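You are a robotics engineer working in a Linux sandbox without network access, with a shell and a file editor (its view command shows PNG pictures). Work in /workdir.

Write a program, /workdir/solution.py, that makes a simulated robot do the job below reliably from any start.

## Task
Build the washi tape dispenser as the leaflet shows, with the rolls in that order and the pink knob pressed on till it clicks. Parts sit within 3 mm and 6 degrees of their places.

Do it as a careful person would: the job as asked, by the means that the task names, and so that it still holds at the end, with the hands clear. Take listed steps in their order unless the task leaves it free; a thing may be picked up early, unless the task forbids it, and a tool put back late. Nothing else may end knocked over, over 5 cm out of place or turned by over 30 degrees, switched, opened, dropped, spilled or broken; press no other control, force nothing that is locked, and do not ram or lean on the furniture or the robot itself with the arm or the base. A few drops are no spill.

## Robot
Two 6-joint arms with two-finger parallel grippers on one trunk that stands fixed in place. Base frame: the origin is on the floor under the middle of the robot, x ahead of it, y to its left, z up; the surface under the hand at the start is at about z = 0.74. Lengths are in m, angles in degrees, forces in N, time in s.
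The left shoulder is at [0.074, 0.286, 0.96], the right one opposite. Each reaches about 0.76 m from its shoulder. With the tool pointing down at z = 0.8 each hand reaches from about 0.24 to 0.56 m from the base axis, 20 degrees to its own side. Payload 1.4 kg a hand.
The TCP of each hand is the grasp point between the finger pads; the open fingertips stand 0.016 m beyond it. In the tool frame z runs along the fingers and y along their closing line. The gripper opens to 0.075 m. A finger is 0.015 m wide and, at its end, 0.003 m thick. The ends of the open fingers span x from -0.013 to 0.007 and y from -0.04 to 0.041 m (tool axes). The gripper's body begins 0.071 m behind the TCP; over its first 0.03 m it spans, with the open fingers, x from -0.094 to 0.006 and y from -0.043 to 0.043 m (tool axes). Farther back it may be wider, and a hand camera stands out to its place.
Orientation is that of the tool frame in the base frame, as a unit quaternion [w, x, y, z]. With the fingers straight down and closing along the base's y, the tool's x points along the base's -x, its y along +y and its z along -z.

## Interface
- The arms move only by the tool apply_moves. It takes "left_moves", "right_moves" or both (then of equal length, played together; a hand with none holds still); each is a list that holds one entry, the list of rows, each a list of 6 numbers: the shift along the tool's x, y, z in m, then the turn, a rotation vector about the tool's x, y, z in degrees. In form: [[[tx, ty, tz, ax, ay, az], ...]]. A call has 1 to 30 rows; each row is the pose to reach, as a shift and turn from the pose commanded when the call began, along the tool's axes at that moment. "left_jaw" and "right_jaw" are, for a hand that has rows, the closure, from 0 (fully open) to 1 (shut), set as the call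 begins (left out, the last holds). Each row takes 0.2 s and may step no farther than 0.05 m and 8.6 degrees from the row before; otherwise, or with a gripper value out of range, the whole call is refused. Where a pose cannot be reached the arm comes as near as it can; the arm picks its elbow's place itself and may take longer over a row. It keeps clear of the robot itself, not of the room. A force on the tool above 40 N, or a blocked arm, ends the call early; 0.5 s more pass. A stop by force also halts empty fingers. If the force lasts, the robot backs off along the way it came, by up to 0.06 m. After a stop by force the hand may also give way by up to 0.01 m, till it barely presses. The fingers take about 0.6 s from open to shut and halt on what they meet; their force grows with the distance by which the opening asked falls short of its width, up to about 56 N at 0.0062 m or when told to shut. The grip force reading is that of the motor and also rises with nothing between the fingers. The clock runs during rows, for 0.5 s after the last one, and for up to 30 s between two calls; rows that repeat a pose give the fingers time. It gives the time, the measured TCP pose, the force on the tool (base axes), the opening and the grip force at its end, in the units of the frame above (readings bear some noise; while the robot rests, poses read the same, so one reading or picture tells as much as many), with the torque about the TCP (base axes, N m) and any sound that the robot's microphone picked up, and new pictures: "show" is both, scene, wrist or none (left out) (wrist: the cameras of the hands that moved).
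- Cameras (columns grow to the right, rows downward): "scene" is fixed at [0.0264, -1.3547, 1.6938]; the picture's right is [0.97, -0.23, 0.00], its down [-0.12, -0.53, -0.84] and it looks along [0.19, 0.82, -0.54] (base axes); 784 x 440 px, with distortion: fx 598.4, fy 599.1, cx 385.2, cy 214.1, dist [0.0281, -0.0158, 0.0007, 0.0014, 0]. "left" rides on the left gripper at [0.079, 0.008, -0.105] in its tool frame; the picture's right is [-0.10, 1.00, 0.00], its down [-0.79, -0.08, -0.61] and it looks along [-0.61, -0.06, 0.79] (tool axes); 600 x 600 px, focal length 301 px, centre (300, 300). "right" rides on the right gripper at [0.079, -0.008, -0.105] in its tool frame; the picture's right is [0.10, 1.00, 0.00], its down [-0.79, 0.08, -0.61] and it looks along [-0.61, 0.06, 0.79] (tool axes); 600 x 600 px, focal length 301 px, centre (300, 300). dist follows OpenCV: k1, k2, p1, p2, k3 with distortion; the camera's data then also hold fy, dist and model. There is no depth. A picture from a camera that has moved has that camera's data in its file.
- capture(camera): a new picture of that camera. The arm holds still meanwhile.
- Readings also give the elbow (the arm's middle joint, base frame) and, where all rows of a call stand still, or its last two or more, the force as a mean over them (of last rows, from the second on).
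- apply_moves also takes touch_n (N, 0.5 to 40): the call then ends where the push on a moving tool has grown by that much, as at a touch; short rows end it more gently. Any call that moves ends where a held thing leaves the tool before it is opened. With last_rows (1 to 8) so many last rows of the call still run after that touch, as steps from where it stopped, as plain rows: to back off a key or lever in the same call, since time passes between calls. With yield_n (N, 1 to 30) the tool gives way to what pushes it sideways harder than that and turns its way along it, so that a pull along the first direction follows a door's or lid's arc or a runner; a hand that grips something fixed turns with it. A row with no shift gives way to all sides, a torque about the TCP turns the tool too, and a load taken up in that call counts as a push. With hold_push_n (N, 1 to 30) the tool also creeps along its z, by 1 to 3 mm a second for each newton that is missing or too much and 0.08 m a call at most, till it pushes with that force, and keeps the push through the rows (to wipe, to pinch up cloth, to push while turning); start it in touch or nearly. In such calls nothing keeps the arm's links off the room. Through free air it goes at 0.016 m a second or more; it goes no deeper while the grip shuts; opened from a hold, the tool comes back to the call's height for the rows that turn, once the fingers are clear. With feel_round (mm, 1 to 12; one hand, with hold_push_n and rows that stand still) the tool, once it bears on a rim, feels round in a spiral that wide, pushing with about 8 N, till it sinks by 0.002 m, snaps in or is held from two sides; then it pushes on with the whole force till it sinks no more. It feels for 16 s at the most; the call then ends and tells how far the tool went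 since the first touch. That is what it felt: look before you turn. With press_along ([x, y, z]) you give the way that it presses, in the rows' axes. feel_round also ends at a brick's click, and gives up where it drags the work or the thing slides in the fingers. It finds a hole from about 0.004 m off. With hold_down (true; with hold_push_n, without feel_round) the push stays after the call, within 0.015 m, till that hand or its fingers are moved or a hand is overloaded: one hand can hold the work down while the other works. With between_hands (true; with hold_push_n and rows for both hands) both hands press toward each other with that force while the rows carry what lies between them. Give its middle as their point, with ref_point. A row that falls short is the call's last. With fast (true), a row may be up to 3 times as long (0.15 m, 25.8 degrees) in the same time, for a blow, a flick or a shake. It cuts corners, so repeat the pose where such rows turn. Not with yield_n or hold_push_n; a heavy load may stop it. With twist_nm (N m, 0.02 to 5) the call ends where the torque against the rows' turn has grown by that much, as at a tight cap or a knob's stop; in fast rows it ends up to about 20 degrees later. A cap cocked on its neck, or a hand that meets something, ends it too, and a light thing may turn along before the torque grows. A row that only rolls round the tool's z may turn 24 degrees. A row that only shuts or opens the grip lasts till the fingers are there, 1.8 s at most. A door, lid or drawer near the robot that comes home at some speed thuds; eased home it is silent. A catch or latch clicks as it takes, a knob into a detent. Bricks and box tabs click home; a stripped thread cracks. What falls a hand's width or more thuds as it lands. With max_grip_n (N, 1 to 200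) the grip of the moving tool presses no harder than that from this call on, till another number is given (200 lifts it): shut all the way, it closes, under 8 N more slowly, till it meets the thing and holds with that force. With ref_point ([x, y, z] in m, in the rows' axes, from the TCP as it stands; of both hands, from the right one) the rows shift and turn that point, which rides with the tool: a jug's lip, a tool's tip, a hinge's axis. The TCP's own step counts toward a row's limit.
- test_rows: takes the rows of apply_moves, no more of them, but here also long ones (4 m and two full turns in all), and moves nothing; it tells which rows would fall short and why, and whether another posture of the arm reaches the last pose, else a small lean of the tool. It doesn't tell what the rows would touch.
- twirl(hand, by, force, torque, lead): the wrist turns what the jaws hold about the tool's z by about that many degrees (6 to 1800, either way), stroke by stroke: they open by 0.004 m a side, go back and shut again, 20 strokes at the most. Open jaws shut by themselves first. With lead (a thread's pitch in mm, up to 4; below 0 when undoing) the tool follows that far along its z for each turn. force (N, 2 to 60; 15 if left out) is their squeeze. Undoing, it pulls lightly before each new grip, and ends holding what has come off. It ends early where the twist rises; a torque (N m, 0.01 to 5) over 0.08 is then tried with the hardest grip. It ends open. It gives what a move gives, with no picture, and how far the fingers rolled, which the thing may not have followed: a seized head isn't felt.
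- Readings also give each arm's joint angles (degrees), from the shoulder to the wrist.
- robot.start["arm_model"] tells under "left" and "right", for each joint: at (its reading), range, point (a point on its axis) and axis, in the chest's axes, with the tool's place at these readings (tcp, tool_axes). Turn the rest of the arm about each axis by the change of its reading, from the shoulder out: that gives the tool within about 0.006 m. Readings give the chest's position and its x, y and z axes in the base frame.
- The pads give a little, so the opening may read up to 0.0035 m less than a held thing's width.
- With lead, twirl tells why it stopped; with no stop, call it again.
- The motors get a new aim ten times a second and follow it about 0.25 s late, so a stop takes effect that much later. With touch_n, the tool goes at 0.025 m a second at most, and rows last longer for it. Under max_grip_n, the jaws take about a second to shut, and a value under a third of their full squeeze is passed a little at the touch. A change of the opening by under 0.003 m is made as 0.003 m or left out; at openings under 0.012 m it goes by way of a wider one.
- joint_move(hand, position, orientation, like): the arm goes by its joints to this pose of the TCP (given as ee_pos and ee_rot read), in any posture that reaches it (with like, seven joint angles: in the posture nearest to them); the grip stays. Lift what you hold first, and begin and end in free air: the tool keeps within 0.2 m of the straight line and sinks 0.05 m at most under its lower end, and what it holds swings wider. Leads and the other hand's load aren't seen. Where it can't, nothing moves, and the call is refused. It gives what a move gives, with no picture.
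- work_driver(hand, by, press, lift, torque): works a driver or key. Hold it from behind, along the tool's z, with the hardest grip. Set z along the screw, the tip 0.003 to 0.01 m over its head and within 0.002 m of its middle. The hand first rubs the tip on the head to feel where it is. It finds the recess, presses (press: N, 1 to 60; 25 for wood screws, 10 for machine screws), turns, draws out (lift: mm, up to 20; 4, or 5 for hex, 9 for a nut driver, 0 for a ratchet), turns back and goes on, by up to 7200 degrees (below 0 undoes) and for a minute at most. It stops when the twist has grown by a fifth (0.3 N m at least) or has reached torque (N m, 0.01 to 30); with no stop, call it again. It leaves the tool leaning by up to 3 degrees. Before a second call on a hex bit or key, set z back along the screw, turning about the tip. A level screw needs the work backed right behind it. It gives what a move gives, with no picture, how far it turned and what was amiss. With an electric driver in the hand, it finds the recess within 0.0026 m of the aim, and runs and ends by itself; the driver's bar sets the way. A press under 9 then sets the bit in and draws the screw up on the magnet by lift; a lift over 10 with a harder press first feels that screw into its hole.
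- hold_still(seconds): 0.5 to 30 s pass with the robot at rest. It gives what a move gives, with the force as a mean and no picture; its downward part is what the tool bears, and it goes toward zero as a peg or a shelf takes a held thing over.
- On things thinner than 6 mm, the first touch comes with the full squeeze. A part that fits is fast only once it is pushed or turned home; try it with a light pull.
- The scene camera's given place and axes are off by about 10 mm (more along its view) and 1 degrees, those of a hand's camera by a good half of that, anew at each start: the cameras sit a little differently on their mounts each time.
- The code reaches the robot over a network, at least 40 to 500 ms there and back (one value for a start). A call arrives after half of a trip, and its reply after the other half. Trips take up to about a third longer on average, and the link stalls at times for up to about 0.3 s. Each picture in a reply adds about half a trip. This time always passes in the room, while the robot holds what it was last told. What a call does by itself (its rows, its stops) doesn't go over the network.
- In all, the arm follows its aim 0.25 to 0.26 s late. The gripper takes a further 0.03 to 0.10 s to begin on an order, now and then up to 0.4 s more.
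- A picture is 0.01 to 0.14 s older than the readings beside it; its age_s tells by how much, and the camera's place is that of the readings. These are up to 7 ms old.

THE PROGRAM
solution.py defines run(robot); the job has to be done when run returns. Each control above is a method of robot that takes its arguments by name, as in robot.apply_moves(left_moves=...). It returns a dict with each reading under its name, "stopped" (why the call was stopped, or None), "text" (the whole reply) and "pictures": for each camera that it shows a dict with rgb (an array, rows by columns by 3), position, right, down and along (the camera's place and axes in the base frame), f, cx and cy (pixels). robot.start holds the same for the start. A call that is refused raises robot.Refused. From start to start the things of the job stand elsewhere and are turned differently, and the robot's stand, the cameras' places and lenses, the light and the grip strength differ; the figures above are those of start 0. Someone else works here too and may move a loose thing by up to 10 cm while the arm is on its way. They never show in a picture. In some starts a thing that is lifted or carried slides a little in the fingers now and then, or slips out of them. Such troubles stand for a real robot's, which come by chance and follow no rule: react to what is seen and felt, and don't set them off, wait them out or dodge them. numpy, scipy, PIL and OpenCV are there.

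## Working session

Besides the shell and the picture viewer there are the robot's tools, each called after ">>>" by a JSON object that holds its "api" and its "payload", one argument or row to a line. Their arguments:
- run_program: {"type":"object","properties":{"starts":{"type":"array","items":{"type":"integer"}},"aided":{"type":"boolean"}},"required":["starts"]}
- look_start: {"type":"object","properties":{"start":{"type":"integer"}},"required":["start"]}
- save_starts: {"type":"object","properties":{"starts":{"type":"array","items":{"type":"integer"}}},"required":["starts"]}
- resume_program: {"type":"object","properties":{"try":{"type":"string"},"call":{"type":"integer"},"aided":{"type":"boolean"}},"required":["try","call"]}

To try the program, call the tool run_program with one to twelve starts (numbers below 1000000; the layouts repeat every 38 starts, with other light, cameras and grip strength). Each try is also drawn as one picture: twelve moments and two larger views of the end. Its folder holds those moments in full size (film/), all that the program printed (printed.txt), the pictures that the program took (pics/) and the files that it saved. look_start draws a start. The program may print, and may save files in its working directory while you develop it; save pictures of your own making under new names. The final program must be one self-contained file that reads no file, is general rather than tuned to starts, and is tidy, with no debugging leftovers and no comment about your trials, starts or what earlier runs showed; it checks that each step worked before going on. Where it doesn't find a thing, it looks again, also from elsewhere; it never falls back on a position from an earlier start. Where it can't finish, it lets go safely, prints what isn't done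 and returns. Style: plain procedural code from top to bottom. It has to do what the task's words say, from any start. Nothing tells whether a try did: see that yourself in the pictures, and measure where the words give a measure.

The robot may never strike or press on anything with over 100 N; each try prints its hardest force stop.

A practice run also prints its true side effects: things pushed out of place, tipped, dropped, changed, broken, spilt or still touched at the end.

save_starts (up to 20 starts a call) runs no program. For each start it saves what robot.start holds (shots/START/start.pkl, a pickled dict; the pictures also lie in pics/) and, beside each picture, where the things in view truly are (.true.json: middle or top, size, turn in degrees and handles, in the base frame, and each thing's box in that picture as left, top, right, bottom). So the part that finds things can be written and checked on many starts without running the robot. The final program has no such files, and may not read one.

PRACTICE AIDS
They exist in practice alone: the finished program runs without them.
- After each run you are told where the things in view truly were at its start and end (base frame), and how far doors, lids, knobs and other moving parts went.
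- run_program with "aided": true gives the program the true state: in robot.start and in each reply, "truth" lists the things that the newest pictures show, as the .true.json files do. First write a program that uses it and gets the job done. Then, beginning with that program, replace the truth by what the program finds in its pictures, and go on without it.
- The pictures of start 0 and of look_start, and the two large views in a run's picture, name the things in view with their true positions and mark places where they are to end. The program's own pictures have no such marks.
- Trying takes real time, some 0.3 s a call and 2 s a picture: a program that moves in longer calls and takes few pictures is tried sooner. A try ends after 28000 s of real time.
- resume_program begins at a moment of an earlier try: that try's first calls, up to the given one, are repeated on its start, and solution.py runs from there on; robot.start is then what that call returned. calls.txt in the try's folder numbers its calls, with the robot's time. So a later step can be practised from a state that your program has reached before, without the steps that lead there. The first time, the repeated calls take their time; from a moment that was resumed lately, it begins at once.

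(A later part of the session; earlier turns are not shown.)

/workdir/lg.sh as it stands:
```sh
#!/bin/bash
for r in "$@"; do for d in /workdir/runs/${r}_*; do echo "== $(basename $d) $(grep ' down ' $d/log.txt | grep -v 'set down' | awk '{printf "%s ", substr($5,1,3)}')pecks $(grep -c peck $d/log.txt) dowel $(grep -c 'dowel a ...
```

```bash
cd /workdir && cat src/c_parts.py; grep -n "purple" runs/068_start82019/log.txt | cut -c1-170 | tail -70
```

```text
# ---------------------------------------------------------------- the parts
# Each has its own frame, with the axes that it has in the finished dispenser: x ahead, y left, z up.

ROLL_COLOURS = dict(red=(150, 41, 38), orange=(190, 95, 39), yellow=(186, 152, 44),
                    green=(60, 109, 53), blue=(60, 97, 152), purple=(92, 54, 117))
PINK = (180, 71, 113)
AXLE_X, AXLE_Z, POCKET_PITCH, CHEEK_Y, SLOT_X = 14.1 * MM, 38.4 * MM, 21 * MM, 73 * MM, -33.05 * MM
SPINS = ry(np.arange(0, 360, 15))
UP = (0, 0, 0.035)


def grasp(frame, width, depth, cost, final=True):
    """Tool pose with the fingertips reaching depth past the frame's origin. Only a final grasp suits the part's goal."""
    return dict(tool=frame @ shift(0.5 * MM, 0, (depth - 16) * MM), width=width * MM, cost=cost, final=final)


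def grasps_across(diameter, tip_y, tilts, final=()):
    """Grasps of a drum across its diameter from its -y end; the lowest fingertip corner stays short of tip_y."""
    found = []
    for tilt in tilts:
        corner = 3 * np.cos(tilt * DEG) + 6 * abs(np.sin(tilt * DEG))
        frame = shift(y=(tip_y - corner) * MM) @ rx(-90) @ ry(-tilt)
        found.append(grasp(frame, diameter, 3, abs(tilt - 10) / 60, tilt in final))
    return found


def spare(holds, T, cost, **changes):
    """The same grasps elsewhere on the part, for bringing it into a better position."""
    return [dict(hold, tool=T @ hold["tool"], cost=cost, final=False, **changes) for hold in holds]


def kind(solids, colour, rests, leans=(), **more):
    """All that is known of a kind of part.

    rests: the poses and yaws in which it may lie about. leans: its turns when it has fallen against something.
    stands: how it may be set down for a new grasp. approach: where it comes to its goal from.
    tenon: the axis along its foot, half the foot's length, the foot's z, its depth and its tilt at entry.
    """
    points = skin(solids, 8 * MM)
    inner = np.random.default_rng(0).uniform(points.min(0), points.max(0), (3000, 3))
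    within = [np.all([outside(body, inner) < -1.2 * MM] + [outside(hole, inner) > 2 * MM for hole in body["holes"]], 0)
              for body in solids]
    yaws = np.arange(0, 360, 30 if np.ptp(points) < 0.08 else 6)
    leans = [(shift(z=-carry(T, points)[:, 2].min()) @ T, yaws) for T in leans]
    return dict(solids=solids, colour=colour, rests=rests, leans=leans, skin=points, inner=inner[np.any(within, 0)][:240],
                hollow=colour in ROLL_COLOURS.values(), approach=UP, hands=HANDS) | more


BASE = kind(
    [solid(box((-50, 50), (-92, 92), (0, 15.8)), WALNUT, box((-40.4, -25.7), (-65.4, 65.4), (3.8, 15.8)),
           *[box((-1.3, 29.5), (y - 5.35, y + 5.35), (3.8, 15.8)) for y in (-73, 73)])]
    + [solid(box(xs, (-64.8, 64.8), (15.8, 25)), WALNUT) for xs in ((-11.7, -5.7), (33.9, 39.9))]
    + [solid(box((-5.7, 33.9), (y - 2, y + 2), (15.8, 27.3)), WALNUT) for y in range(-63, 64, 21)],
    WALNUT, [])

CHEEK = kind(
    [solid(box((-26, 26), (-5, 5), (-22.5, 19.5)), WOOD, drum(10.5, -5, 5)),
     solid(box((-15, 15), (-5, 5), (-33.5, -22.5)), WOOD)],
    WOOD, [(shift(z=34 * MM), range(0, 180, 10)), (shift(z=5 * MM) @ rx(90), range(0, 360, 15))],
    leans=[*rx([30, 65, 115, 150, 180]), *ry([-25, 25]) @ rx(90), ry(90)],
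    symmetries=rz([0, 180]), squeeze=45, tenon=(0, 15 * MM, -33.5 * MM, 11 * MM, 9),
    grasps=[grasp(shift(x=-12 * MM * np.sin(t * DEG), z=10 * MM) @ ry(-t) @ DOWN, 10, 8, abs(t - 20) / 60) for t in (-15, 0, 12, 22, 32, 40, 46, 52)]
    + [grasp(shift(y=-2 * s * MM, z=-4 * MM) @ rx(-90 * s) @ rz(90) @ ry(-t), 52, 3 - abs(t) / 12, 1, False)
       for s in (1, -1) for t in (-35, 0, 30, 45, 54)]
    + [grasp(ry(t) @ shift(z=18 * MM) @ DOWN, 10, 5, 2, False) for t in (-135, -90, -45, 45, 90, 135, 180)],
    stands=[(shift(z=5 * MM) @ rx(90), range(0, 360, 45)), (shift(z=33.5 * MM), range(0, 180, 30))])

ROLLS = {name: kind(
    [solid(drum(22.5, -7.5, 7.5), colour, drum(16.1, -7.5, 7.5)), solid(drum(16.1, -7.5, 7.5), WHITE, drum(14.4, -7.5, 7.5))],
    colour, [(shift(z=7.5 * MM) @ rx(-90), [0]), (shift(z=22.5 * MM), range(0, 180, 15))], leans=rx([-70, -45, -20]),
    symmetries=products(SPINS, rz([0, 180])), squeeze=20, tenon=(0, 0, -22.5 * MM, 11.5 * MM, 0),
    grasps=grasps_across(45, 4.5, (-35, -15, 0, 15, 30, 40, 45, 50, 54)) + [grasp(shift(z=22.5 * MM) @ DOWN, 15, 9, 0)]
    + spare(grasps_across(45, 3, (-30, 0, 25, 40)), shift(z=18.5 * MM), 3, width=11 * MM)
    + spare(grasps_across(45, 6, (75, 90, 110)), shift(), 1),
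    stands=[(shift(z=7.5 * MM) @ rx(-90), [0]), (shift(z=22.5 * MM), range(0, 180, 30))])
    for name, colour in ROLL_COLOURS.items()}

DOWEL = kind(
    [solid(drum(13.6, 75, 92.5, -0.7), 0.6 * np.array(WOOD))]
    + [solid(drum(*size), WOOD) for size in ((9.5, -77, 75), (9.5, -81.3, -77, 1.8), (4.2, -90.5, -81.3), (4.2, -92.5, -90.5, 0.9))],
    WOOD, [(shift(z=21 * MM), range(0, 360, 4)), (shift(z=12 * MM) @ rx(1.5), range(0, 360, 4))], leans=rx([-22, -10, 10, 22]),
    symmetries=SPINS, squeeze=56, approach=(0, 0.18, 0), hands=["left"],
    grasps=[grasp(shift(y=y * MM) @ rx(-t) @ rz(-90) @ DOWN, 28.6, 5, abs(t - 33) / 10) for t, y in ((25, 91), (33, 89), (42, 88))]
    + [grasp(shift(y=y * MM) @ rx(-t) @ rz(-90) @ DOWN, 19, 5, 2, False) for y in (-45, 0, 45) for t in (-25, 0, 35)],
    stands=[(shift(z=12 * MM) @ rx(1.5), range(0, 360, 45))])

KNOB_GRASPS = grasps_across(28.5, 5, (-35, -15, 0, 15, 30, 40, 45, 50, 54), (40, 45, 50, 54))
KNOB = kind(
    [solid(drum(14.25, -8.75, 8.75), PINK)],
    PINK, [(shift(z=8.75 * MM) @ rx(-90), [0]), (shift(z=14.25 * MM), range(0, 180, 15))], leans=rx([-65, -30]),
    symmetries=SPINS, squeeze=56, approach=(0, -0.03, 0), hands=["right"],
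    grasps=KNOB_GRASPS + spare(KNOB_GRASPS[::2], rz(180), 0.5) + spare(grasps_across(28.5, 6, (90,)), shift(), 0.5),
    stands=[(shift(z=8.75 * MM) @ rx(-90), [0]), (shift(z=14.25 * MM), range(0, 360, 30))])

BAR_BODY = solid(box((-7, 7), (-65, 65), (-14, 14)), WHITE)
BAR_RIDGE = hull([(x, y, z) for y in (-65, 65) for x, z in ((-2.9, 14), (2.9, 14), (0, 19.5))])
LYING_BAR = [BAR_BODY, solid(BAR_RIDGE, 0.75 * np.array(WHITE))]
BAR = kind(
    [BAR_BODY, dict(solid(BAR_RIDGE, WHITE), shaded=False)],
    WHITE, [(shift(z=14 * MM), range(0, 180, 5)), (shift(z=7 * MM) @ ry(90), range(0, 360, 5))],
    leans=[ry(50), ry(130), rx(13), rx(90), *rx([-13, 13]) @ ry(90)],
    symmetries=rz([0, 180]), squeeze=45, tenon=(1, 65 * MM, -14 * MM, 12 * MM, 4),
    grasps=[grasp(shift(y=y * MM, z=9 * MM) @ rx(-t) @ rz(-90) @ DOWN, 14, 5, abs(y) / 50 + abs(t) / 60)
            for y in (-55, -30, 0, 30, 55) for t in (-30, -15, 0, 15, 30, 45, 50, 55)]
    + [grasp(shift(-1 * MM, y * MM, 2.7 * MM) @ ry(90) @ rz(90 * s) @ ry(-t), 33.5, 5, 1, False)
       for y in (0, -40, 40) for s in (1, -1) for t in (-30, -15, 0, 20, 40)],
    stands=[(shift(z=14 * MM), range(0, 180, 30)), (shift(z=7 * MM) @ ry(90), range(0, 360, 60)), (shift(z=65 * MM) @ rx(90), range(0, 360, 45))])

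GOALS = {"left cheek": shift(AXLE_X, CHEEK_Y, AXLE_Z), "right cheek": shift(AXLE_X, -CHEEK_Y, AXLE_Z),
         **{name: shift(AXLE_X, (2.5 - k) * POCKET_PITCH, AXLE_Z) for k, name in enumerate(ROLLS)},
         "dowel": shift(AXLE_X, 3 * MM, AXLE_Z), "knob": shift(AXLE_X, -87.1 * MM, AXLE_Z), "bar": shift(SLOT_X, 0, 17.8 * MM)}

AXLE_WAY = [solid(box((-12, 40), (-150, 310), (20, 80)), BLACK)]
KNOB_ROOM = AXLE_WAY + [solid(box((-55, 70), (-275, -92), (20, 80)), BLACK)]
HAND_ROOM = KNOB_ROOM + [solid(box((-160, 120), (-150, 150), (0, 80)), BLACK)]
BUMP = [solid(box((-25, 25), (-25, 25), (0, 8)), SLATE)]
CHEEK_HOLDER = [solid(box((-30, 30), (-15, 15), (-34.5, -22.5)), (60, 68, 80))]
DOWEL_RESTS = [solid(box((-16, 16), (y - 6, y + 6), (-21, -6)), (50, 56, 66)) for y in (-50, 50)]
HOLDERS = {"left cheek": CHEEK_HOLDER, "right cheek": CHEEK_HOLDER, "dowel": DOWEL_RESTS}
1484:[602 1110s 2092r] measure purple 0.0 0.0 0.0 [-0.  0.  0.] [0. 0. 0.]
1485:[602 1110s 2092r] measure purple 0.0 0.0 0.0 [-0.  0.  0.] [0. 0. 0.]
1486:[602 1110s 2092r] measure purple 0.0 0.0 0.0 [-0.  0.  0.] [0. 0. 0.]
1487:[602 1110s 2092r] measure purple 0.0 0.0 0.0 [-0.  0.  0.] [0. 0. 0.]
1488:[602 1110s 2092r] agreed purple 0 0.74 [877.96 -69.7  765.1    0.17  -6.56   1.77]
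1489:[602 1110s 2092r] agreed purple 0 0.0 [491.42  35.41 783.77   0.19   0.22   1.02]
1490:[602 1110s 2092r] sightings purple []
1491:[602 1110s 2092r] measure purple 0.48 1.0 0.32 [ 0.02  0.   -6.99] [ 5.11  0.08 -0.21]
1492:[602 1110s 2093r] measure purple 0.75 1.0 0.32 [-1.5  -2.47 -4.01] [19.48  7.1  -5.59]
1493:[602 1110s 2093r] measure purple 0.54 1.0 0.33 [-0.57 -0.33 -7.33] [-2.17  1.01 -0.09]
1494:[602 1110s 2093r] measure purple 0.35 1.0 0.31 [ -4.75  -2.2  -10.57] [ 0.96 -4.45  0.25]
1495:[602 1110s 2093r] measure purple 0.58 1.0 0.31 [-0.34 -0.01  4.11] [ 6.35  1.64 -0.2 ]
1496:[602 1110s 2093r] measure purple 0.69 1.0 0.29 [ 2.95 -1.63  1.8 ] [16.89  5.5  -4.68]
1497:[602 1110s 2093r] measure purple 0.14 1.0 0.22 [0.11 0.02 3.27] [-1.73  1.18 -0.12]
1498:[602 1110s 2093r] measure purple 0.31 1.0 0.27 [-0.02 -0.02 -0.26] [-3.55 -2.36 -0.14]
1499:[602 1110s 2093r] measure purple 0.28 1.0 0.26 [-0.02  0.03  3.16] [-2.71 -0.89 -0.04]
1500:[602 1110s 2093r] measure purple 0.29 1.0 0.3 [-0.31 -0.2   4.55] [1.41 0.75 0.24]
1501:[602 1110s 2093r] measure purple 0.32 1.0 0.31 [-0.    0.03 -8.4 ] [ 7.66 -0.96  0.31]
1502:[602 1110s 2093r] measure purple 0.51 1.0 0.32 [-0.79 -6.81  4.95] [ 1.7  -0.99 -0.5 ]
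1503:[602 1110s 2093r] measure purple 0.26 1.0 0.17 [0.07 0.06 4.93] [-2.31  2.82  0.02]
1504:[602 1110s 2093r] sightings purple [(np.float64(0.45), array([851., -79., 773.])), (np.float64(0.4), array([813., -89., 778.])), (np.float64(0.39), array([830., -86.
1505:[602 1110s 2093r] measure purple 1.0 1.0 0.36 [  2.6  -16.44  -1.82] [17.94  5.67 -4.38]
1506:[602 1110s 2093r] measure purple 1.0 1.0 0.37 [-0.03 -1.29  0.07] [ 7.64  2.87 -3.08]
1507:[602 1110s 2093r] measure purple 1.0 1.0 0.37 [-0.3   0.01 -0.7 ] [ 3.75  1.93 -0.71]
1508:[602 1110s 2093r] measure purple 1.0 1.0 0.35 [ 0.17  0.01 -0.16] [ 1.17 -0.49 -0.7 ]
1509:[602 1110s 2093r] measure purple 1.0 1.0 0.36 [-0.02 -0.    0.02] [0.04 0.02 0.01]
1510:[602 1110s 2093r] measure purple 1.0 1.0 0.39 [-0.14 -0.    0.01] [-0.07  0.18 -0.21]
1511:[602 1110s 2093r] measure purple 1.0 1.0 0.39 [-0.12 -0.   -0.1 ] [-0.11  0.84  0.33]
1512:[602 1110s 2093r] measure purple 0.48 1.0 0.25 [ -0.81   0.78 -12.16] [ 0.2  -4.62  4.25]
1513:[602 1110s 2093r] measure purple 0.47 1.0 0.34 [  2.86   8.11 -14.57] [14.28  1.74  0.26]
1514:[602 1110s 2093r] measure purple 0.5 1.0 0.32 [-3.62 -0.29  0.37] [ 3.92  1.51 -0.44]
1515:[602 1110s 2093r] measure purple 0.63 1.0 0.13 [4.46 0.41 7.38] [-0.29 -4.32 -0.27]
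1516:[602 1110s 2093r] measure purple 0.51 1.0 0.31 [ 0.2   0.03 -0.02] [ 0.28 -0.53 -0.46]
1517:[602 1110s 2093r] measure purple 0.58 1.0 0.34 [0.2  0.03 0.03] [ 0.2  -0.33 -1.05]
1518:[602 1110s 2093r] measure purple 0.54 1.0 0.32 [-0.06 -0.01 -0.01] [ 0.2   0.08 -0.12]
1519:[602 1110s 2093r] measure purple 0.62 1.0 0.31 [-2.09 -0.13 -0.55] [ 1.81  0.22 -0.67]
1520:[602 1110s 2094r] measure purple 0.95 1.0 0.3 [ 2.2  11.57 -0.47] [25.4   9.02 -5.9 ]
1521:[602 1110s 2094r] measure purple 0.99 1.0 0.36 [-1.02  2.48 -1.91] [13.71  5.07 -3.93]
1522:[602 1110s 2094r] measure purple 1.0 1.0 0.4 [0.62 0.56 0.49] [ 6.28  1.42 -2.59]
1523:[602 1110s 2094r] measure purple 1.0 1.0 0.4 [-0.06 -0.   -0.03] [ 0.35  0.11 -0.11]
1524:[602 1110s 2094r] measure purple 1.0 1.0 0.4 [-0.13 -0.   -0.  ] [ 0.26  0.33 -0.41]
1525:[602 1110s 2094r] measure purple 1.0 1.0 0.41 [-0.13 -0.   -0.07] [0.26 0.97 0.17]
1526:[602 1110s 2094r] agreed purple 2 0.87 [881.45 -68.54 763.84   0.04 -20.11   1.12]
1527:[602 1110s 2094r] agreed purple 2 0.41 [831.51 -85.42 778.24   0.08   7.26   8.24]
1528:[602 1110s 2094r] agreed purple 2 0.9 [877.54 -69.83 765.21  -0.06  14.5    1.88]
1529:[602 1110s 2095r] plan purple left 0 inf 5.34 [ 385.  -240.   768.5    0.     0.    90. ]
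1530:[602 1110s 2096r] FAILED the purple is out of reach
1534:[611 1125s 2113r] measure purple 0.81 1.0 0.45 [ 0.88 -0.    4.83] [ 1.26 -1.15  0.08]
1535:[611 1125s 2113r] measure purple 0.95 1.0 0.44 [ 2.83  0.41 -0.02] [7.17 0.17 8.52]
1536:[611 1125s 2113r] measure purple 0.0 0.0 0.0 [0. 0. 0.] [0. 0. 0.]
1537:[611 1125s 2113r] measure purple 0.37 1.0 0.2 [-0.04  0.03 -3.07] [-0.44 -3.74 -0.05]
1538:[611 1125s 2113r] measure purple 0.0 0.0 0.0 [0. 0. 0.] [0. 0. 0.]
1539:[611 1125s 2113r] measure purple 0.48 1.0 0.38 [-0.24 -0.04  7.57] [-7.07 -2.85 -0.14]
1540:[611 1125s 2113r] measure purple 0.5 1.0 0.36 [-5.9  -1.22  1.47] [-1.78 -1.   -4.21]
1541:[611 1125s 2113r] measure purple 0.0 0.0 0.0 [0. 0. 0.] [0. 0. 0.]
1542:[611 1125s 2113r] sightings purple [(np.float64(0.84), array([858., -70., 771.])), (0.81, array([851., -71., 763.])), (np.float64(0.4), array([839., -67., 764.])), (
1546:[619 1136s 2128r] sightings purple []
1547:[619 1136s 2128r] FAILED the purple is not in sight
1551:[629 1150s 2144r] measure purple 0.0 0.0 0.0 [0. 0. 0.] [0. 0. 0.]
1552:[629 1150s 2144r] measure purple 0.83 1.0 0.44 [ 0.41 -0.01  6.  ] [ 3.76 -0.88  0.13]
1553:[629 1150s 2144r] measure purple 0.94 1.0 0.46 [ 4.7   0.44 -1.96] [ 4.22 -0.44  9.63]
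1554:[629 1150s 2144r] measure purple 0.23 1.0 0.22 [-0.01 -0.01 -0.04] [-3.44  2.08 -0.05]
1555:[629 1150s 2144r] measure purple 0.0 0.0 0.0 [0. 0. 0.] [0. 0. 0.]
1556:[629 1150s 2144r] measure purple 0.0 0.0 0.0 [0. 0. 0.] [0. 0. 0.]
1557:[629 1150s 2144r] measure purple 0.43 1.0 0.38 [-0.17 -0.03 10.48] [-7.8  -3.   -0.17]
1558:[629 1150s 2144r] measure purple 0.44 1.0 0.35 [-9.64 -1.55 -0.77] [-0.74 -2.14 -3.37]
1559:[629 1150s 2144r] sightings purple [(0.86, array([854., -71., 772.])), (np.float64(0.82), array([850., -70., 763.])), (np.float64(0.36), array([835., -67., 764.])), 
1563:[637 1161s 2158r] sightings purple []
1564:[637 1161s 2158r] FAILED the purple is not in sight
1565:[637 1161s 2158r] GAVE UP the purple is not in sight
```

```bash
cd /workdir && grep -n "purple\|FAILED\|at grasp\|width\|TEXT" runs/068_start82019/log.txt | grep -v "sightings\|agreed" | awk -F: '$1<1000' | cut -c1-170 | tail -75
```

```text
898:[375 787s 1616r] plan purple left 0 inf 5.34 [ 385.  -240.   768.5    0.     0.    90. ]
899:[375 787s 1616r] FAILED the purple is out of reach
903:[384 802s 1637r] measure purple 0.85 1.0 0.55 [-0.12  0.    3.43] [ 8.54 -0.09  0.15]
904:[384 802s 1637r] measure purple 0.0 0.0 0.0 [0. 0. 0.] [0. 0. 0.]
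905:[384 802s 1637r] measure purple 0.24 1.0 0.21 [-0.02 -0.02  0.53] [-4.08  2.57 -0.06]
906:[384 802s 1637r] measure purple 0.0 0.0 0.0 [0. 0. 0.] [0. 0. 0.]
907:[384 802s 1637r] measure purple 0.0 0.0 0.0 [-0.  0. -0.] [0. 0. 0.]
908:[384 802s 1637r] measure purple 0.44 1.0 0.42 [-0.47 -0.01  1.11] [ 6.55 -2.32  0.12]
909:[384 802s 1637r] measure purple 0.87 1.0 0.58 [-16.76  -2.72   6.69] [ 1.35 -1.84  2.6 ]
915:[392 813s 1654r] FAILED the purple is not in sight
919:[402 827s 1674r] measure purple 0.0 0.0 0.0 [0. 0. 0.] [0. 0. 0.]
920:[402 827s 1674r] measure purple 0.69 1.0 0.38 [0.35 0.   3.75] [ 1.33 -3.58  0.07]
921:[402 827s 1674r] measure purple 0.91 1.0 0.49 [3.85 0.25 0.73] [ 0.91 -0.13  3.8 ]
922:[402 827s 1674r] measure purple 0.31 1.0 0.28 [-0.05 -0.04  0.48] [-3.29 -2.05 -0.04]
923:[402 827s 1674r] measure purple 0.0 0.0 0.0 [0. 0. 0.] [0. 0. 0.]
924:[402 827s 1674r] measure purple 0.0 0.0 0.0 [0. 0. 0.] [0. 0. 0.]
925:[402 827s 1674r] measure purple 0.0 0.0 0.0 [0. 0. 0.] [0. 0. 0.]
926:[402 827s 1674r] measure purple 0.5 1.0 0.33 [ 0.14 -0.03 -8.3 ] [-4.78 -5.22 -0.15]
927:[402 827s 1674r] measure purple 0.5 1.0 0.36 [1.23 1.01 2.44] [-0.82  0.74 -3.67]
933:[410 838s 1692r] FAILED the purple is not in sight
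937:[421 853s 1713r] measure purple 0.0 0.0 0.0 [0. 0. 0.] [0. 0. 0.]
938:[421 853s 1713r] measure purple 0.62 1.0 0.35 [-0.2  -0.01  7.39] [-3.86 -1.17 -0.08]
939:[421 853s 1713r] measure purple 0.58 1.0 0.35 [-2.86 -0.3   1.9 ] [-0.06 -0.3  -1.59]
940:[421 853s 1713r] measure purple 0.0 0.0 0.0 [0. 0. 0.] [0. 0. 0.]
941:[421 853s 1713r] measure purple 0.34 1.0 0.2 [-0.01  0.02 -1.57] [-5.27 -3.34 -0.13]
942:[421 853s 1713r] measure purple 0.6 1.0 0.36 [ 0.13 -0.02 -7.48] [-6.47 -2.78 -0.22]
943:[421 853s 1713r] measure purple 0.45 1.0 0.32 [-0.65  0.81  2.56] [-0.82  0.06 -4.57]
944:[421 853s 1713r] measure purple 0.0 0.0 0.0 [-0.  0. -0.] [0. 0. 0.]
949:[428 861s 1726r] measure purple 0.58 1.0 0.31 [ 2.24  6.73 12.29] [ 3.3  -6.    2.67]
950:[428 861s 1727r] measure purple 0.49 1.0 0.34 [-5.86 -8.57  4.97] [ 5.62  1.56 -3.83]
951:[428 861s 1727r] measure purple 0.39 1.0 0.32 [-0.15 -0.57 -2.65] [ 0.47 -0.48 -0.23]
952:[428 861s 1727r] measure purple 0.47 1.0 0.3 [ 3.61  0.84 -3.58] [-0.07 -0.35 -0.56]
953:[428 861s 1727r] measure purple 0.43 1.0 0.3 [-0.   -0.   -0.12] [ 0.04  0.14 -0.15]
954:[428 861s 1727r] measure purple 0.44 1.0 0.3 [-0.1  -0.04 -0.05] [ 0.07 -0.01 -0.05]
955:[428 861s 1727r] measure purple 0.48 1.0 0.32 [-0.12 -0.05 -0.15] [-0.05  0.48  0.12]
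956:[428 861s 1727r] measure purple 0.0 0.0 0.0 [-0.  0.  0.] [0. 0. 0.]
957:[428 861s 1727r] measure purple 0.0 0.0 0.0 [-0.  0.  0.] [0. 0. 0.]
958:[428 861s 1727r] measure purple 0.0 0.0 0.0 [-0.  0.  0.] [0. 0. 0.]
959:[428 861s 1727r] measure purple 0.0 0.0 0.0 [-0.  0.  0.] [0. 0. 0.]
960:[428 861s 1727r] measure purple 0.0 0.0 0.0 [-0.  0.  0.] [0. 0. 0.]
961:[428 861s 1727r] measure purple 0.0 0.0 0.0 [-0.  0.  0.] [0. 0. 0.]
962:[428 861s 1727r] measure purple 0.0 0.0 0.0 [-0.  0.  0.] [0. 0. 0.]
966:[428 861s 1727r] measure purple 0.42 1.0 0.33 [ 0.04  0.02 -8.49] [ 3.83 -0.82 -0.48]
967:[428 861s 1727r] measure purple 0.64 1.0 0.3 [-3.49 -0.22 -3.5 ] [ 3.88  1.14 -1.47]
968:[428 861s 1727r] measure purple 0.56 1.0 0.29 [-0.11 -0.05 -6.4 ] [ 1.4  -2.49 -0.34]
969:[428 861s 1727r] measure purple 0.61 1.0 0.29 [ 2.36  0.67 -2.04] [ 4.38  1.98 -1.96]
970:[428 861s 1727r] measure purple 0.55 1.0 0.39 [0.2  0.05 2.04] [ 0.38 -0.12 -0.57]
971:[428 861s 1727r] measure purple 0.53 1.0 0.24 [ 3.12  1.76 -9.86] [ 3.55 -2.02 -1.16]
972:[428 861s 1727r] measure purple 0.28 1.0 0.24 [ 0.1  -0.04 -8.6 ] [1.08 1.84 0.06]
973:[428 861s 1727r] measure purple 0.28 1.0 0.19 [ 0.05  0.08 -4.96] [ 2.94 -3.79 -0.03]
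974:[428 861s 1727r] measure purple 0.3 1.0 0.13 [-0.01  0.02 -1.99] [ 4.89 -3.98  0.07]
975:[428 861s 1727r] measure purple 0.18 1.0 0.34 [ 0.21  0.01 -1.61] [-4.56 -3.37 -0.33]
976:[428 861s 1727r] measure purple 0.22 1.0 0.23 [-0.02  0.    2.75] [6.34 0.39 0.2 ]
977:[428 861s 1727r] measure purple 0.29 1.0 0.34 [-0.12 -0.03 -9.35] [ 1.77 -3.2  -0.04]
978:[428 861s 1727r] measure purple 0.46 1.0 0.26 [-2.39 -3.06  5.94] [-5.06 -4.41  3.36]
979:[428 861s 1727r] measure purple 0.19 1.0 0.3 [-0.08 -0.04 10.15] [ 5.66 -1.9   0.39]
980:[428 861s 1727r] measure purple 0.31 1.0 0.07 [0.44 0.15 2.91] [-3.53 -8.67 -0.35]
981:[428 861s 1727r] measure purple 0.28 1.0 0.07 [0.37 0.1  3.06] [-3.93 -7.7  -0.3 ]
983:[428 861s 1728r] measure purple 0.68 1.0 0.13 [ 5.27  1.53 -1.61] [ 2.12 -6.39 -0.52]
984:[428 861s 1728r] measure purple 0.68 1.0 0.11 [ 5.6   1.39 -1.09] [ 1.92 -6.88 -0.52]
985:[428 861s 1728r] measure purple 0.71 1.0 0.36 [  0.5    5.96 -10.32] [18.13  4.01 -4.69]
986:[428 861s 1728r] measure purple 1.0 1.0 0.37 [-2.1   2.48 -3.93] [18.83  5.54 -4.57]
987:[428 861s 1728r] measure purple 0.93 1.0 0.37 [0.18 0.01 0.27] [ 0.69  0.15 -0.68]
988:[428 861s 1728r] measure purple 0.92 1.0 0.4 [0.16 0.01 0.29] [ 0.64  0.44 -0.75]
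989:[428 861s 1728r] measure purple 0.93 1.0 0.41 [0.16 0.01 0.18] [ 0.46  0.85 -0.85]
990:[428 861s 1728r] measure purple 0.58 1.0 0.26 [ 2.65  0.41 -1.72] [ 2.6   1.34 -1.26]
991:[428 861s 1728r] measure purple 0.61 1.0 0.12 [ 2.95 10.24 10.17] [ 2.02 -3.58  0.64]
992:[428 861s 1728r] measure purple 0.91 1.0 0.32 [ -1.18 -13.88  -4.11] [24.11  8.95 -5.11]
993:[428 861s 1728r] measure purple 1.0 1.0 0.33 [-0.01 -4.71 -1.19] [11.94  3.28 -3.97]
994:[428 861s 1728r] measure purple 1.0 1.0 0.35 [0.04 0.   0.39] [ 0.86  0.23 -0.6 ]
995:[428 861s 1728r] measure purple 0.99 1.0 0.38 [0.15 0.01 0.31] [ 0.78  0.53 -0.61]
996:[428 861s 1728r] measure purple 1.0 1.0 0.37 [0.12 0.   0.27] [ 0.62  0.94 -0.62]
997:[428 861s 1728r] measure purple 1.0 1.0 0.34 [ 2.96 13.36 -0.97] [27.05  9.08 -5.75]
998:[428 861s 1728r] measure purple 1.0 1.0 0.44 [ 0.33 -9.   -0.43] [ 9.63  3.56 -3.44]
999:[428 861s 1728r] measure purple 1.0 1.0 0.42 [-0.17  0.15 -0.24] [ 6.47  2.77 -2.29]
```

```bash
cd /workdir && cat src/e_vision.py | sed -n 1,252p
```

```text
# ---------------------------------------------------------------- seeing

def view_from(picture, hand):
    arm = arms[hand]
    image = cv2.GaussianBlur(picture["rgb"].astype(np.float32), (0, 0), 0.6)
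    return dict(image=image, f=picture["f"], centre=np.array([picture["cx"], picture["cy"]]) - 0.5, hand=hand,
                q=arm["q"], width=arm["width"], camera=tool(hand) @ arm["mount"])


def snap(robot, hand):
    """A view from the hand's camera, taken with the arm at rest."""
    for _ in range(4):
        before = arms[hand]["motors"]
        reply = send(robot, hand, [arms[hand]["aim"]], rest=0, show="wrist")
        if abs(arms[hand]["motors"] - before).max() < 0.4 * DEG:
            break
        log("still moving", (arms[hand]["motors"] - before) / DEG)
    return log_view(view_from(reply["pictures"][hand], hand))


def pixels(view, points):
    """Pixels of points given in the camera's frame."""
    return points[..., :2] / np.maximum(points[..., 2:], MM) * view["f"] + view["centre"]


def rays_through(view, uv):
    rays = np.c_[(uv - view["centre"]) / view["f"], np.ones(len(uv))] @ view["camera"][:3, :3].T
    return rays / np.linalg.norm(rays, axis=1, keepdims=True)


def in_picture(view, uv, border=0):
    return ((uv >= border) & (uv <= np.array(view["image"].shape[1::-1]) - 1 - border)).all(-1)


def sample(image, uv):
    uv = np.clip(np.rint(uv), 0, np.array(image.shape[1::-1]) - 1).astype(int)
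    return image[uv[..., 1], uv[..., 0]]


def surroundings(view, *without):
    """What else the view shows: the room, the camera's own hand and the other arm."""
    hand = view["hand"]
    other = arms[OTHER[hand]]
    own = hand_scene(tool_at(hand, view["q"]), view["width"])[:2] + [(PALM[:1], tool_at(hand, view["q"]))]
    return [item for item in room(*without) if item[0] is not LEAFLET_ROOM] + own + hand_scene(tool(OTHER[hand]), other["width"])


def edges(view, solids, T, others, gap=2 * MM):
    """Points on the edges that should show, their normals in the picture and the step of log colour across them."""
    X, eye = inv(view["camera"]) @ T, view["camera"][:3, 3]
    points, tangents = outline(solids, gap, inv(X)[:3, 3])
    seen = carry(X, points)
    uv = pixels(view, seen)
    along = pixels(view, carry(X, points + 0.1 * MM * tangents)) - uv
    length = np.linalg.norm(along, axis=1)
    spaced = np.diff(np.floor(np.cumsum(np.minimum(length * gap / (0.1 * MM) / 2, 1)) + 0.5), prepend=0) > 0
    keep = spaced & (seen[:, 2] > 0.03) & in_picture(view, uv, 4) & (length * seen[:, 2] > 0.02 * MM * view["f"])
    points, seen, uv, normals = points[keep], seen[keep], uv[keep], along[keep, ::-1] * [-1, 1] / length[keep, None]
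    scene = [(solids, T)] + others
    keep = cast(scene, eye, rays_through(view, uv))[0] > np.linalg.norm(seen, axis=1) - MM
    points, uv, normals = points[keep], uv[keep], normals[keep]
    beside = uv + np.array([-3, -0.75, 0.75, 3])[:, None, None] * normals
    rays = rays_through(view, beside.reshape(-1, 2))
    depth, colour, owner = cast(scene, eye, rays)
    x, y, z = carry(inv(tool_at(view["hand"], view["q"])), eye + rays * np.minimum(depth, 1)[:, None]).T
    colour -= 1.3 * ((owner == 0) & (view["width"] < 0.02) & (abs(y) < 0.01) & (abs(x + 0.04) < 0.03) & (abs(z) < 0.025))[:, None]
    steps = np.diff(colour.reshape(4, -1, 3), axis=0)
    size = np.linalg.norm(steps, axis=2)
    keep = (size[1] > 0.25) & (size[[0, 2]].max(0) < 0.5 * size[1]) & (owner.reshape(4, -1)[1:3] == 0).any(0)
    return points[keep], normals[keep], steps[1, keep]


def edge_hits(view, uv, normals, steps, reach):
    """Along each normal: where the picture has steps of the expected kind, and how strong they are."""
    offsets = np.arange(-reach - 1, reach + 2.0)
    profile = 0
    for aside in (-1.5, 0, 1.5):
        line = (uv + aside * normals[:, ::-1] * [1, -1])[:, None] + offsets[:, None] * normals[:, None]
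        profile += cv2.remap(view["image"], line.astype(np.float32), None, cv2.INTER_LINEAR, borderMode=cv2.BORDER_REPLICATE) / 3
    level = cv2.blur(profile, (9, 1), borderType=cv2.BORDER_REPLICATE)[:, 1:-1] if reach > 5 else profile.mean(1, keepdims=True)
    change = (profile[:, 2:] - profile[:, :-2]) / (level + 8)
    wanted = steps - 0.8 * steps.mean(1, keepdims=True)
    wanted /= np.linalg.norm(wanted, axis=1, keepdims=True)
    size = np.linalg.norm(change, axis=2)
    strength = np.sqrt(np.maximum(np.einsum("nlc,nc->nl", change, wanted), 0) * size)
    a, b, c = strength[:, :-2], strength[:, 1:-1], strength[:, 2:]
    peak = (b > a) & (b >= c) & (b > 0.06) & (b > 0.45 * size[:, 1:-1])
    return (offsets[2:-2] + peak * 0.5 * (a - c) / np.minimum(a - 2 * b + c, -1e-6),
            np.minimum(peak * b / (0.35 * np.linalg.norm(steps, axis=1, keepdims=True)), 1))


def fit(view, solids, expected, others, spread, axes=np.eye(4), reaches=(14, 6, 3), start=None, end_on=False):
    """Moves a model onto its edges in the picture. The spread (mm, degrees) about the expected pose is along the axes.

    A rod that is seen end on is not moved along or about its axis. Returns the pose and the share of its edges that were found.
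    """
    turned = np.kron(np.eye(2), axes[:3, :3].T @ expected[:3, :3])
    prior = turned.T @ np.diag((np.array(spread) * ([MM] * 3 + [DEG] * 3)) ** -2.0) @ turned
    prior += np.diag([0, MM**-2, 0, 0, DEG**-2, 0]) * 25 * end_on
    T = expected if start is None else start
    to_camera = inv(view["camera"])
    for reach in reaches:
        points, normals, steps = edges(view, solids, T, others)
        if len(points) < 10:
            return expected, 0.0
        uv = pixels(view, carry(to_camera @ T, points))
        places, strengths = edge_hits(view, uv, normals, steps, reach)
        each = np.arange(len(points))
        for width in np.geomspace(0.7 * reach, max(1, reach / 6), 6):
            X = to_camera @ T
            seen = carry(X, points)
            misses = places - ((pixels(view, seen) - uv) * normals).sum(1, keepdims=True)
            scores = strengths / (1 + (misses / width) ** 2) ** 2
            best = scores.argmax(1)
            miss, weight = misses[each, best], scores[each, best] / width**2
            pull = np.c_[normals, -(normals * seen[:, :2]).sum(1) / seen[:, 2]] * view["f"] / seen[:, 2:] @ X[:3, :3]
            J = np.c_[pull, np.cross(points, pull)]
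            T = T @ pose(np.linalg.solve(J.T @ (J * weight[:, None]) + prior, J.T @ (weight * miss) - prior @ unpose(inv(expected) @ T)))
    good = (abs(miss) < 1.2) & (strengths[each, best] > 0.2)
    log_fit(view, T, points, good)
    return T, float(good.mean())


def edge_scores(view, solids, T, candidates, others):
    """For many poses near T, how well the model's edges lie on the picture's."""
    level = np.log(cv2.GaussianBlur(view["image"], (0, 0), 2.4) + 10)
    slopes = np.stack([cv2.Sobel(level, -1, 1, 0), cv2.Sobel(level, -1, 0, 1)], -1).reshape(*level.shape[:2], 6) / 8
    points, normals, steps = edges(view, solids, T, others, 5 * MM)
    wanted = (steps[:, :, None] * normals[:, None]).reshape(-1, 6) / np.linalg.norm(steps, axis=1, keepdims=True)
    return np.concatenate([np.clip((sample(slopes, pixels(view, carry(batch, points))) * wanted).sum(2), 0, 0.07).sum(1)
                           for batch in np.array_split(inv(view["camera"]) @ candidates, len(candidates) // 500 + 1)])


def best_of(view, solids, T, candidates, others):
    scores = edge_scores(view, solids, T, candidates, others)
    return candidates[scores.argmax()] if scores.any() else T


def levels(view):
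    """The picture's log colours, with its colour cast taken out by the board's known colour."""
    if "levels" not in view:
        level = np.log(view["image"] + 5)
        uv = np.mgrid[10:600:20, 10:600:20].reshape(2, -1).T
        offs = sample(level, uv) - np.log(np.array(SLATE) + 5)
        offs -= offs.mean(1, keepdims=True)
        bare = abs(cast(surroundings(view), view["camera"][:3, 3], rays_through(view, uv))[1] - np.log(SLATE)).max(1) < 0.01
        bare &= abs(offs).max(1) < 0.25
        if bare.sum() > 40:
            level -= np.median(offs[bare], 0).astype(np.float32)
        view["levels"] = level
    return view["levels"]


def likeness(view, colour, shade=0.0):
    """For each pixel, from 0 to 1, how well it suits this colour; shade lets darker pixels pass."""
    if (colour, shade) not in view:
        own = np.log(np.array(colour, np.float32) + 5)
        strength = np.linalg.norm(own - own.mean())
        hue = (own - own.mean()) / strength
        difference = levels(view) - own
        brightness = difference.mean(2)
        along, across = difference @ hue, difference @ np.cross(hue, np.ones(3, np.float32) / 3**0.5)
        tint = (along / max(0.16, 0.42 * strength)) ** 2 + (across / 0.17) ** 2
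        darkest = {WHITE: -0.85, WOOD: -1.6}.get(colour, -1.3) - shade
        view[colour, shade] = (brightness > darkest) * (brightness < (0.3 if colour == WALNUT else 0.6)) / (1 + tint**3)
    return view[colour, shade]


def coloured(view, what, T, others):
    """The share of the thing that is in sight, and how well that part has its colour."""
    uv = pixels(view, carry(inv(view["camera"]) @ T, what["inner"][:150]))
    rays = rays_through(view, uv)
    _, colour, owner = cast([(what["solids"], T)] + others, view["camera"][:3, 3], rays)
    tint = colour - np.log(what["colour"])
    seen = in_picture(view, uv) & (owner == 0)
    own = seen & (np.ptp(tint, axis=1) < 0.01)
    if own.sum() < 6:
        return seen.mean(), 0.0
    return seen.mean(), np.average(sample(likeness(view, what["colour"], 0.6), uv[own]), weights=np.exp(3 * tint[own, 0]))


def guesses(view, what, rest, yaws, count):
    """Scores and poses, best first, at which the outline of a resting thing would enclose its colour in the picture."""
    match, eye = likeness(view, what["colour"]), view["camera"][:3, 3]
    size = what["inner"].std(0).max()
    stride = 3 if size < 0.04 else 4
    near = cv2.blur(match, (9, 9)) > 0.2
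    if what["hollow"]:
        near = cv2.morphologyEx(near.astype(np.uint8), cv2.MORPH_CLOSE, np.ones((91, 91), np.uint8)) > 0
    uv = np.argwhere(cv2.dilate(near.astype(np.uint8), np.ones((11, 11), np.uint8))[::stride, ::stride])[:, ::-1] * stride
    rays = rays_through(view, uv)
    rays = rays[rays[:, 2] < -0.25]
    spots = eye + rays * ((rest[2, 3] - eye[2]) / rays[:, 2:])
    spots += rays * (-BOARD_THICKNESS / rays[:, 2] * ~on_board(spots, 8 * MM))[:, None]
    spots = spots[may_lie(what, spots, eye)]
    spots = spots[::len(spots) // 4000 + 1]
    heights = what["inner"] @ rest[2, :3]
    probes = what["inner"][heights > (np.percentile(heights, 75) if what["hollow"] or what["colour"] == WHITE else -1)][:60]
    around = np.array([np.cos(np.arange(16) * np.pi / 8), np.sin(np.arange(16) * np.pi / 8)])
    corners = np.vstack([body["corners"] for body in what["solids"]])
    to_camera, found, chosen = inv(view["camera"]), [], []
    centres = carry(to_camera, spots)[:, None]
    for turned in rz(yaws) @ rest:
        R = to_camera[:3, :3] @ turned[:3, :3]
        score = sample(match, pixels(view, centres + probes @ R.T)).mean(1)
        likely = np.flatnonzero(score > 0.4)
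        rim = pixels(view, centres[likely] + corners @ R.T)
        ring = np.take_along_axis(rim, (rim @ around).argmax(1)[..., None], 1) + 3.5 * around.T
        score = score[likely] - 0.8 * np.where(in_picture(view, ring), sample(match, ring), 0.5).mean(1)
        found += [(score[k], shift(*(spots[likely[k]] - turned[:3, 3])) @ turned) for k in np.argsort(-score)[:30]]
    for score, T in sorted(found, key=lambda item: -item[0]):
        if score > 0.35 and len(chosen) < count and all(np.linalg.norm((T - U)[:3, 3]) > 2 * size for _, U in chosen):
            chosen.append((score, T))
    return chosen


def on_board(spots, margin=0.0):
    return outside(BOARD[0], carry(inv(fixtures[2][1]), spots) * [1, 1, 0] - [0, 0, 7 * MM]) < margin


def may_lie(what, spots, eye):
    """Whether a thing may be seen at these points: not behind the leaflet, and not against a ground of its own colour."""
    x, y = spots[:, 0], spots[:, 1]
    if what is BASE:
        return (x > 0.3) & (x < 0.72) & (abs(y) < 0.35)
    if what["colour"] == WOOD:
        return on_board(spots, 5 * MM)
    white = what["colour"] == WHITE
    sights = spots + [0, 0, 0.02 * white] - eye
    far = np.linalg.norm(sights, axis=1)
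    to_leaflet = cast([item for item in fixtures if item[0] is LEAFLET_ROOM], eye, sights / far[:, None])[0]
    return (x > 0.15) & (x < 0.85) & (abs(y) < 0.7) & (to_leaflet > far + 0.2 * white)


def turned_round(view, name, T):
    """The knob and the lying bar look much the same either way round. Returns the other way's pose if that is the true one."""
    X = inv(view["camera"]) @ T
    eye, t = inv(X)[:3, 3], np.arange(24) * 15 * DEG
    if name == "knob" and abs(eye[1]) > 0.25 * np.linalg.norm(eye):
        rings = [np.c_[r * np.cos(t), np.full(24, 8.75 * np.sign(eye[1])), r * np.sin(t)] * MM for r in (1.5, 8)]
        middle, around = [np.median(sample(view["image"], pixels(view, carry(X, ring))).sum(1)) for ring in rings]
        if (middle < 0.78 * around) == (eye[1] < 0):
            return T @ rz(180)
    if name == "bar" and abs(T[2, 0]) > 0.7:
        (_, share), (other, other_share) = [fit(view, LYING_BAR, U, surroundings(view, name), (2, 2, 1, 2, 2, 2), reaches=(5, 3))
                                            for U in (T, T @ shift(z=5.5 * MM) @ rx(180))]
        log("ridge", share, other_share)
        if other_share > share + 0.08:
            return other
    return None
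```

```bash
cd /workdir && n=$(grep -n "plan purple" runs/068_start82019/log.txt | head -1 | cut -d: -f1); sed -n "$n,+95p" runs/068_start82019/log.txt | sed 's/ [0-9]*s [0-9]*r//' | cut -c1-130 | grep -v "^\[[0-9]*\] base"
```

```text
[263] plan purple right 7 0.49 5.57 [ 385.  -225.   768.5    0.     0.     0. ]
[266] VIEW 73 right
[266] measure purple 0.92 0.43 0.36 [-0.01 -0.17  0.  ] [ 2.49 -0.09  0.79]
[269] at grasp [-0.26 -0.04 -0.43  0.1   0.08 -0.18]
[270] width 44.1 45.0
[275] VIEW 74 right
[275] grip purple 0.34 [ 0.43  0.41  0.17 -0.05 -2.01  0.06]
[275] grip wide purple 0.77 [-0.59 -0.1  -2.96 -0.05  0.68  0.06]
[276] set down [-1.63  0.22  1.79  0.26  0.61 -0.26]
[278] plan purple left 9 0.61 1.37 None
[283] still moving [-0.02  0.28 -0.58  0.46  0.1  -0.  ]
[284] VIEW 75 left
[284] measure purple 0.88 1.0 0.58 [-1.04  0.21 -0.09] [4.79 2.37 0.43]
[286] VIEW 76 left
[286] measure purple 0.82 1.0 0.53 [ 0.43 -0.01  0.63] [ 3.06 -1.32  1.17]
[287] at grasp [ 0.32  0.53  0.02 -0.01  0.06  0.15]
[288] width 14.8 15.0
[291] VIEW 77 left
[291] grip purple 0.55 [-0.31 -0.39 -0.03  0.47 -0.03  0.52]
[291] grip wide purple 0.55 [-0.25 -0.55 -1.31  0.26 -0.22  0.48]
[294] VIEW 78 left
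[294] grip purple 0.62 [ 0.01 -0.51  0.03  0.26 -0.02  0.07]
[294] grip wide purple 0.53 [-0.29 -0.63 -0.44  0.28  0.01  0.04]
[296] VIEW 79 left
[296] down purple 0.0 [11.85  0.56  8.39] [ 1.3 -0.1  4. ]
[296] measure purple 0.4 1.0 0.6 [-0.68 -0.02 -1.26] [-0.55 -0.47 -0.39]
[296] measure purple 0.37 1.0 0.2 [-0.36 -0.01 -0.19] [ 0.62 -0.75  0.38]
[299] VIEW 80 left
[299] grip purple 0.53 [-0.18 -0.16 -0.16  1.5  -0.1  -0.04]
[299] grip wide purple 0.61 [ 0.03 -0.4  -1.74  1.24 -0.35  0.36]
[302] VIEW 81 left
[302] grip purple 0.66 [ 0.16 -0.01  0.41  0.42 -0.14  0.94]
[302] grip wide purple 0.7 [ 1.72 -0.04  2.17  0.47 -2.34  0.87]
[304] VIEW 82 left
[304] down purple 0.0 [7.84 0.07 7.91] [0.3 0.6 3.5]
[304] measure purple 0.53 1.0 0.53 [-1.04 -0.02 -0.39] [-0.05 -0.15 -0.02]
[304] measure purple 0.49 1.0 0.21 [ 0.07 -0.01 -1.24] [ 0.3  -0.02  0.11]
[307] VIEW 83 left
[307] grip purple 0.77 [ 0.    0.1  -0.1   0.55 -0.07  0.51]
[307] grip wide purple 0.75 [-0.38  0.15 -0.89  0.63 -1.08  0.51]
[308] TEXT left ['stopped in row 3 (left hand): the held thing left the tool; the commanded pose is now the measured one']
[308] FAILED the purple slipped out of the fingers
[314] VIEW 84 right
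[316] VIEW 85 right
[318] VIEW 86 right
[318] measure purple 0.25 1.0 0.0 [14.86 -5.15 -1.37] [-10.32   5.94  -2.35]
[318] measure purple 0.02 1.0 0.01 [0.49 0.   0.36] [-1.66 -1.73  1.15]
[318] measure purple 0.04 1.0 0.0 [-8.78 -0.82  4.41] [-1.04 -8.52  1.47]
[318] measure purple 0.25 1.0 0.0 [14.86 -5.15 -1.37] [-10.32   5.94  -2.35]
[318] measure purple 0.11 1.0 0.0 [ 0.29  0.   -0.08] [-0.29 -2.16 -1.81]
[318] measure purple 0.01 1.0 0.01 [ 0.32  0.   -0.05] [ 0.16 -1.52  0.98]
[318] measure purple 0.0 1.0 0.0 [-0.   -0.    0.01] [-0.03 -0.08 -0.  ]
[318] measure purple 0.53 0.59 0.0 [ 7.2   5.54 -1.59] [-3.11 -0.92 -0.59]
[318] measure purple 0.39 1.0 0.0 [-0.19 -0.    0.47] [-1.57 -0.99 -2.6 ]
[318] measure purple 0.39 0.95 0.0 [ 7.2   0.12 -4.28] [-0.98 -3.25 -2.44]
[318] measure purple 0.53 0.59 0.0 [ 7.2   5.54 -1.59] [-3.11 -0.92 -0.59]
[318] measure purple 0.46 0.53 0.0 [-0.01 -0.    0.09] [-1.09 -0.13 -0.8 ]
[318] measure purple 0.33 1.0 0.0 [-0.07 -0.    0.15] [ 0.02 -0.96 -0.  ]
[318] measure purple 0.18 1.0 0.0 [0.11 0.   0.26] [ 0.14 -1.71 -0.1 ]
[318] agreed purple 0 0.0 [425.13 -59.33 831.35  -0.51 135.08   0.21]
[318] agreed purple 0 0.0 [491.42  35.41 783.77   0.19   0.22   1.02]
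[318] measure purple 0.74 1.0 0.49 [-0.49  0.13 18.93] [ 4.42 -0.67  0.18]
[318] measure purple 0.81 1.0 0.59 [1.22 0.09 0.05] [8.14 1.39 5.28]
[318] sightings purple [(0.74, array([845., -72., 763.]))]
[318] measure purple 0.8 1.0 0.57 [-2.11 -0.12  0.55] [1.47 0.29 2.9 ]
[318] measure purple 0.0 0.0 0.0 [ 0. -0.  0.] [0. 0. 0.]
[318] measure purple 0.83 1.0 0.05 [-3.5  -0.69 -8.93] [ 0.53 -2.68  1.33]
[318] measure purple 0.81 1.0 0.51 [ 2.61 14.23 -2.35] [5.55 0.49 3.72]
[318] measure purple 0.88 1.0 0.53 [ 0.01 -0.    0.22] [ 0.01  0.07 -0.52]
[318] measure purple 0.0 0.0 0.0 [0. 0. 0.] [0. 0. 0.]
[318] measure purple 0.38 1.0 0.03 [-0.12 -0.01  0.1 ] [-0.24 -1.48 -0.37]
[318] agreed purple 1 0.45 [ 852.07  -71.54  769.29  -21.93    0.88 -176.21]
[318] measure purple 0.74 1.0 0.49 [-0.49  0.13 18.93] [ 4.42 -0.67  0.18]
[318] measure purple 0.81 1.0 0.59 [1.22 0.09 0.05] [8.14 1.39 5.28]
[318] measure purple 0.4 1.0 0.27 [ 0.03 -0.08 -7.91] [-7.71 -1.62 -0.2 ]
[318] measure purple 0.38 1.0 0.3 [ 5.36 -1.7  -0.85] [-2.3   0.21 -0.03]
[318] measure purple 0.35 1.0 0.34 [-0.31 -0.02  2.14] [-0.24 -5.9  -0.07]
[318] measure purple 0.86 1.0 0.58 [-18.35  -3.26   6.75] [1.3  1.13 6.5 ]
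[318] measure purple 0.92 1.0 0.52 [0.38 0.01 4.19] [6.16 1.18 0.1 ]
[318] measure purple 0.17 1.0 0.34 [-0.14  0.01 -2.17] [-3.39  0.57 -0.1 ]
[318] measure purple 0.2 1.0 0.36 [ 0.02 -0.08 -8.06] [-4.2  -0.02 -0.11]
[318] measure purple 0.22 0.98 0.35 [ 0.01 -0.06  5.32] [ 5.58 -3.73  0.17]
[318] measure purple 0.48 1.0 0.45 [ 0.33 -0.03 -9.03] [-0.42 -0.99  0.08]
[318] measure purple 0.68 1.0 0.39 [11.98 -1.    4.84] [-7.42  2.3   3.21]
[318] measure purple 0.32 1.0 0.33 [-0.27 -0.04  9.24] [ 1.97 -1.48 -0.  ]
[318] measure purple 0.6 1.0 0.38 [-19.35  -3.17   0.39] [-4.54 -4.06  0.62]
[318] measure purple 0.87 1.0 0.49 [1.17 0.   6.83] [1.23 0.3  0.08]
[318] measure purple 0.49 0.73 0.34 [ 0.06 -0.01  0.5 ] [ 3.51 -3.01  0.1 ]
[318] measure purple 0.52 0.64 0.37 [11.82  5.29 -2.08] [1.22 2.19 3.42]
[318] measure purple 0.17 1.0 0.29 [-0.01 -0.   -0.2 ] [-5.78  1.54 -0.15]
[318] measure purple 0.26 0.99 0.35 [-0.13 -0.01  0.68] [ 0.54 -4.73 -0.04]
[318] measure purple 0.36 1.0 0.49 [-20.72  -5.84   5.23] [-0.31 -3.7  -1.29]
```

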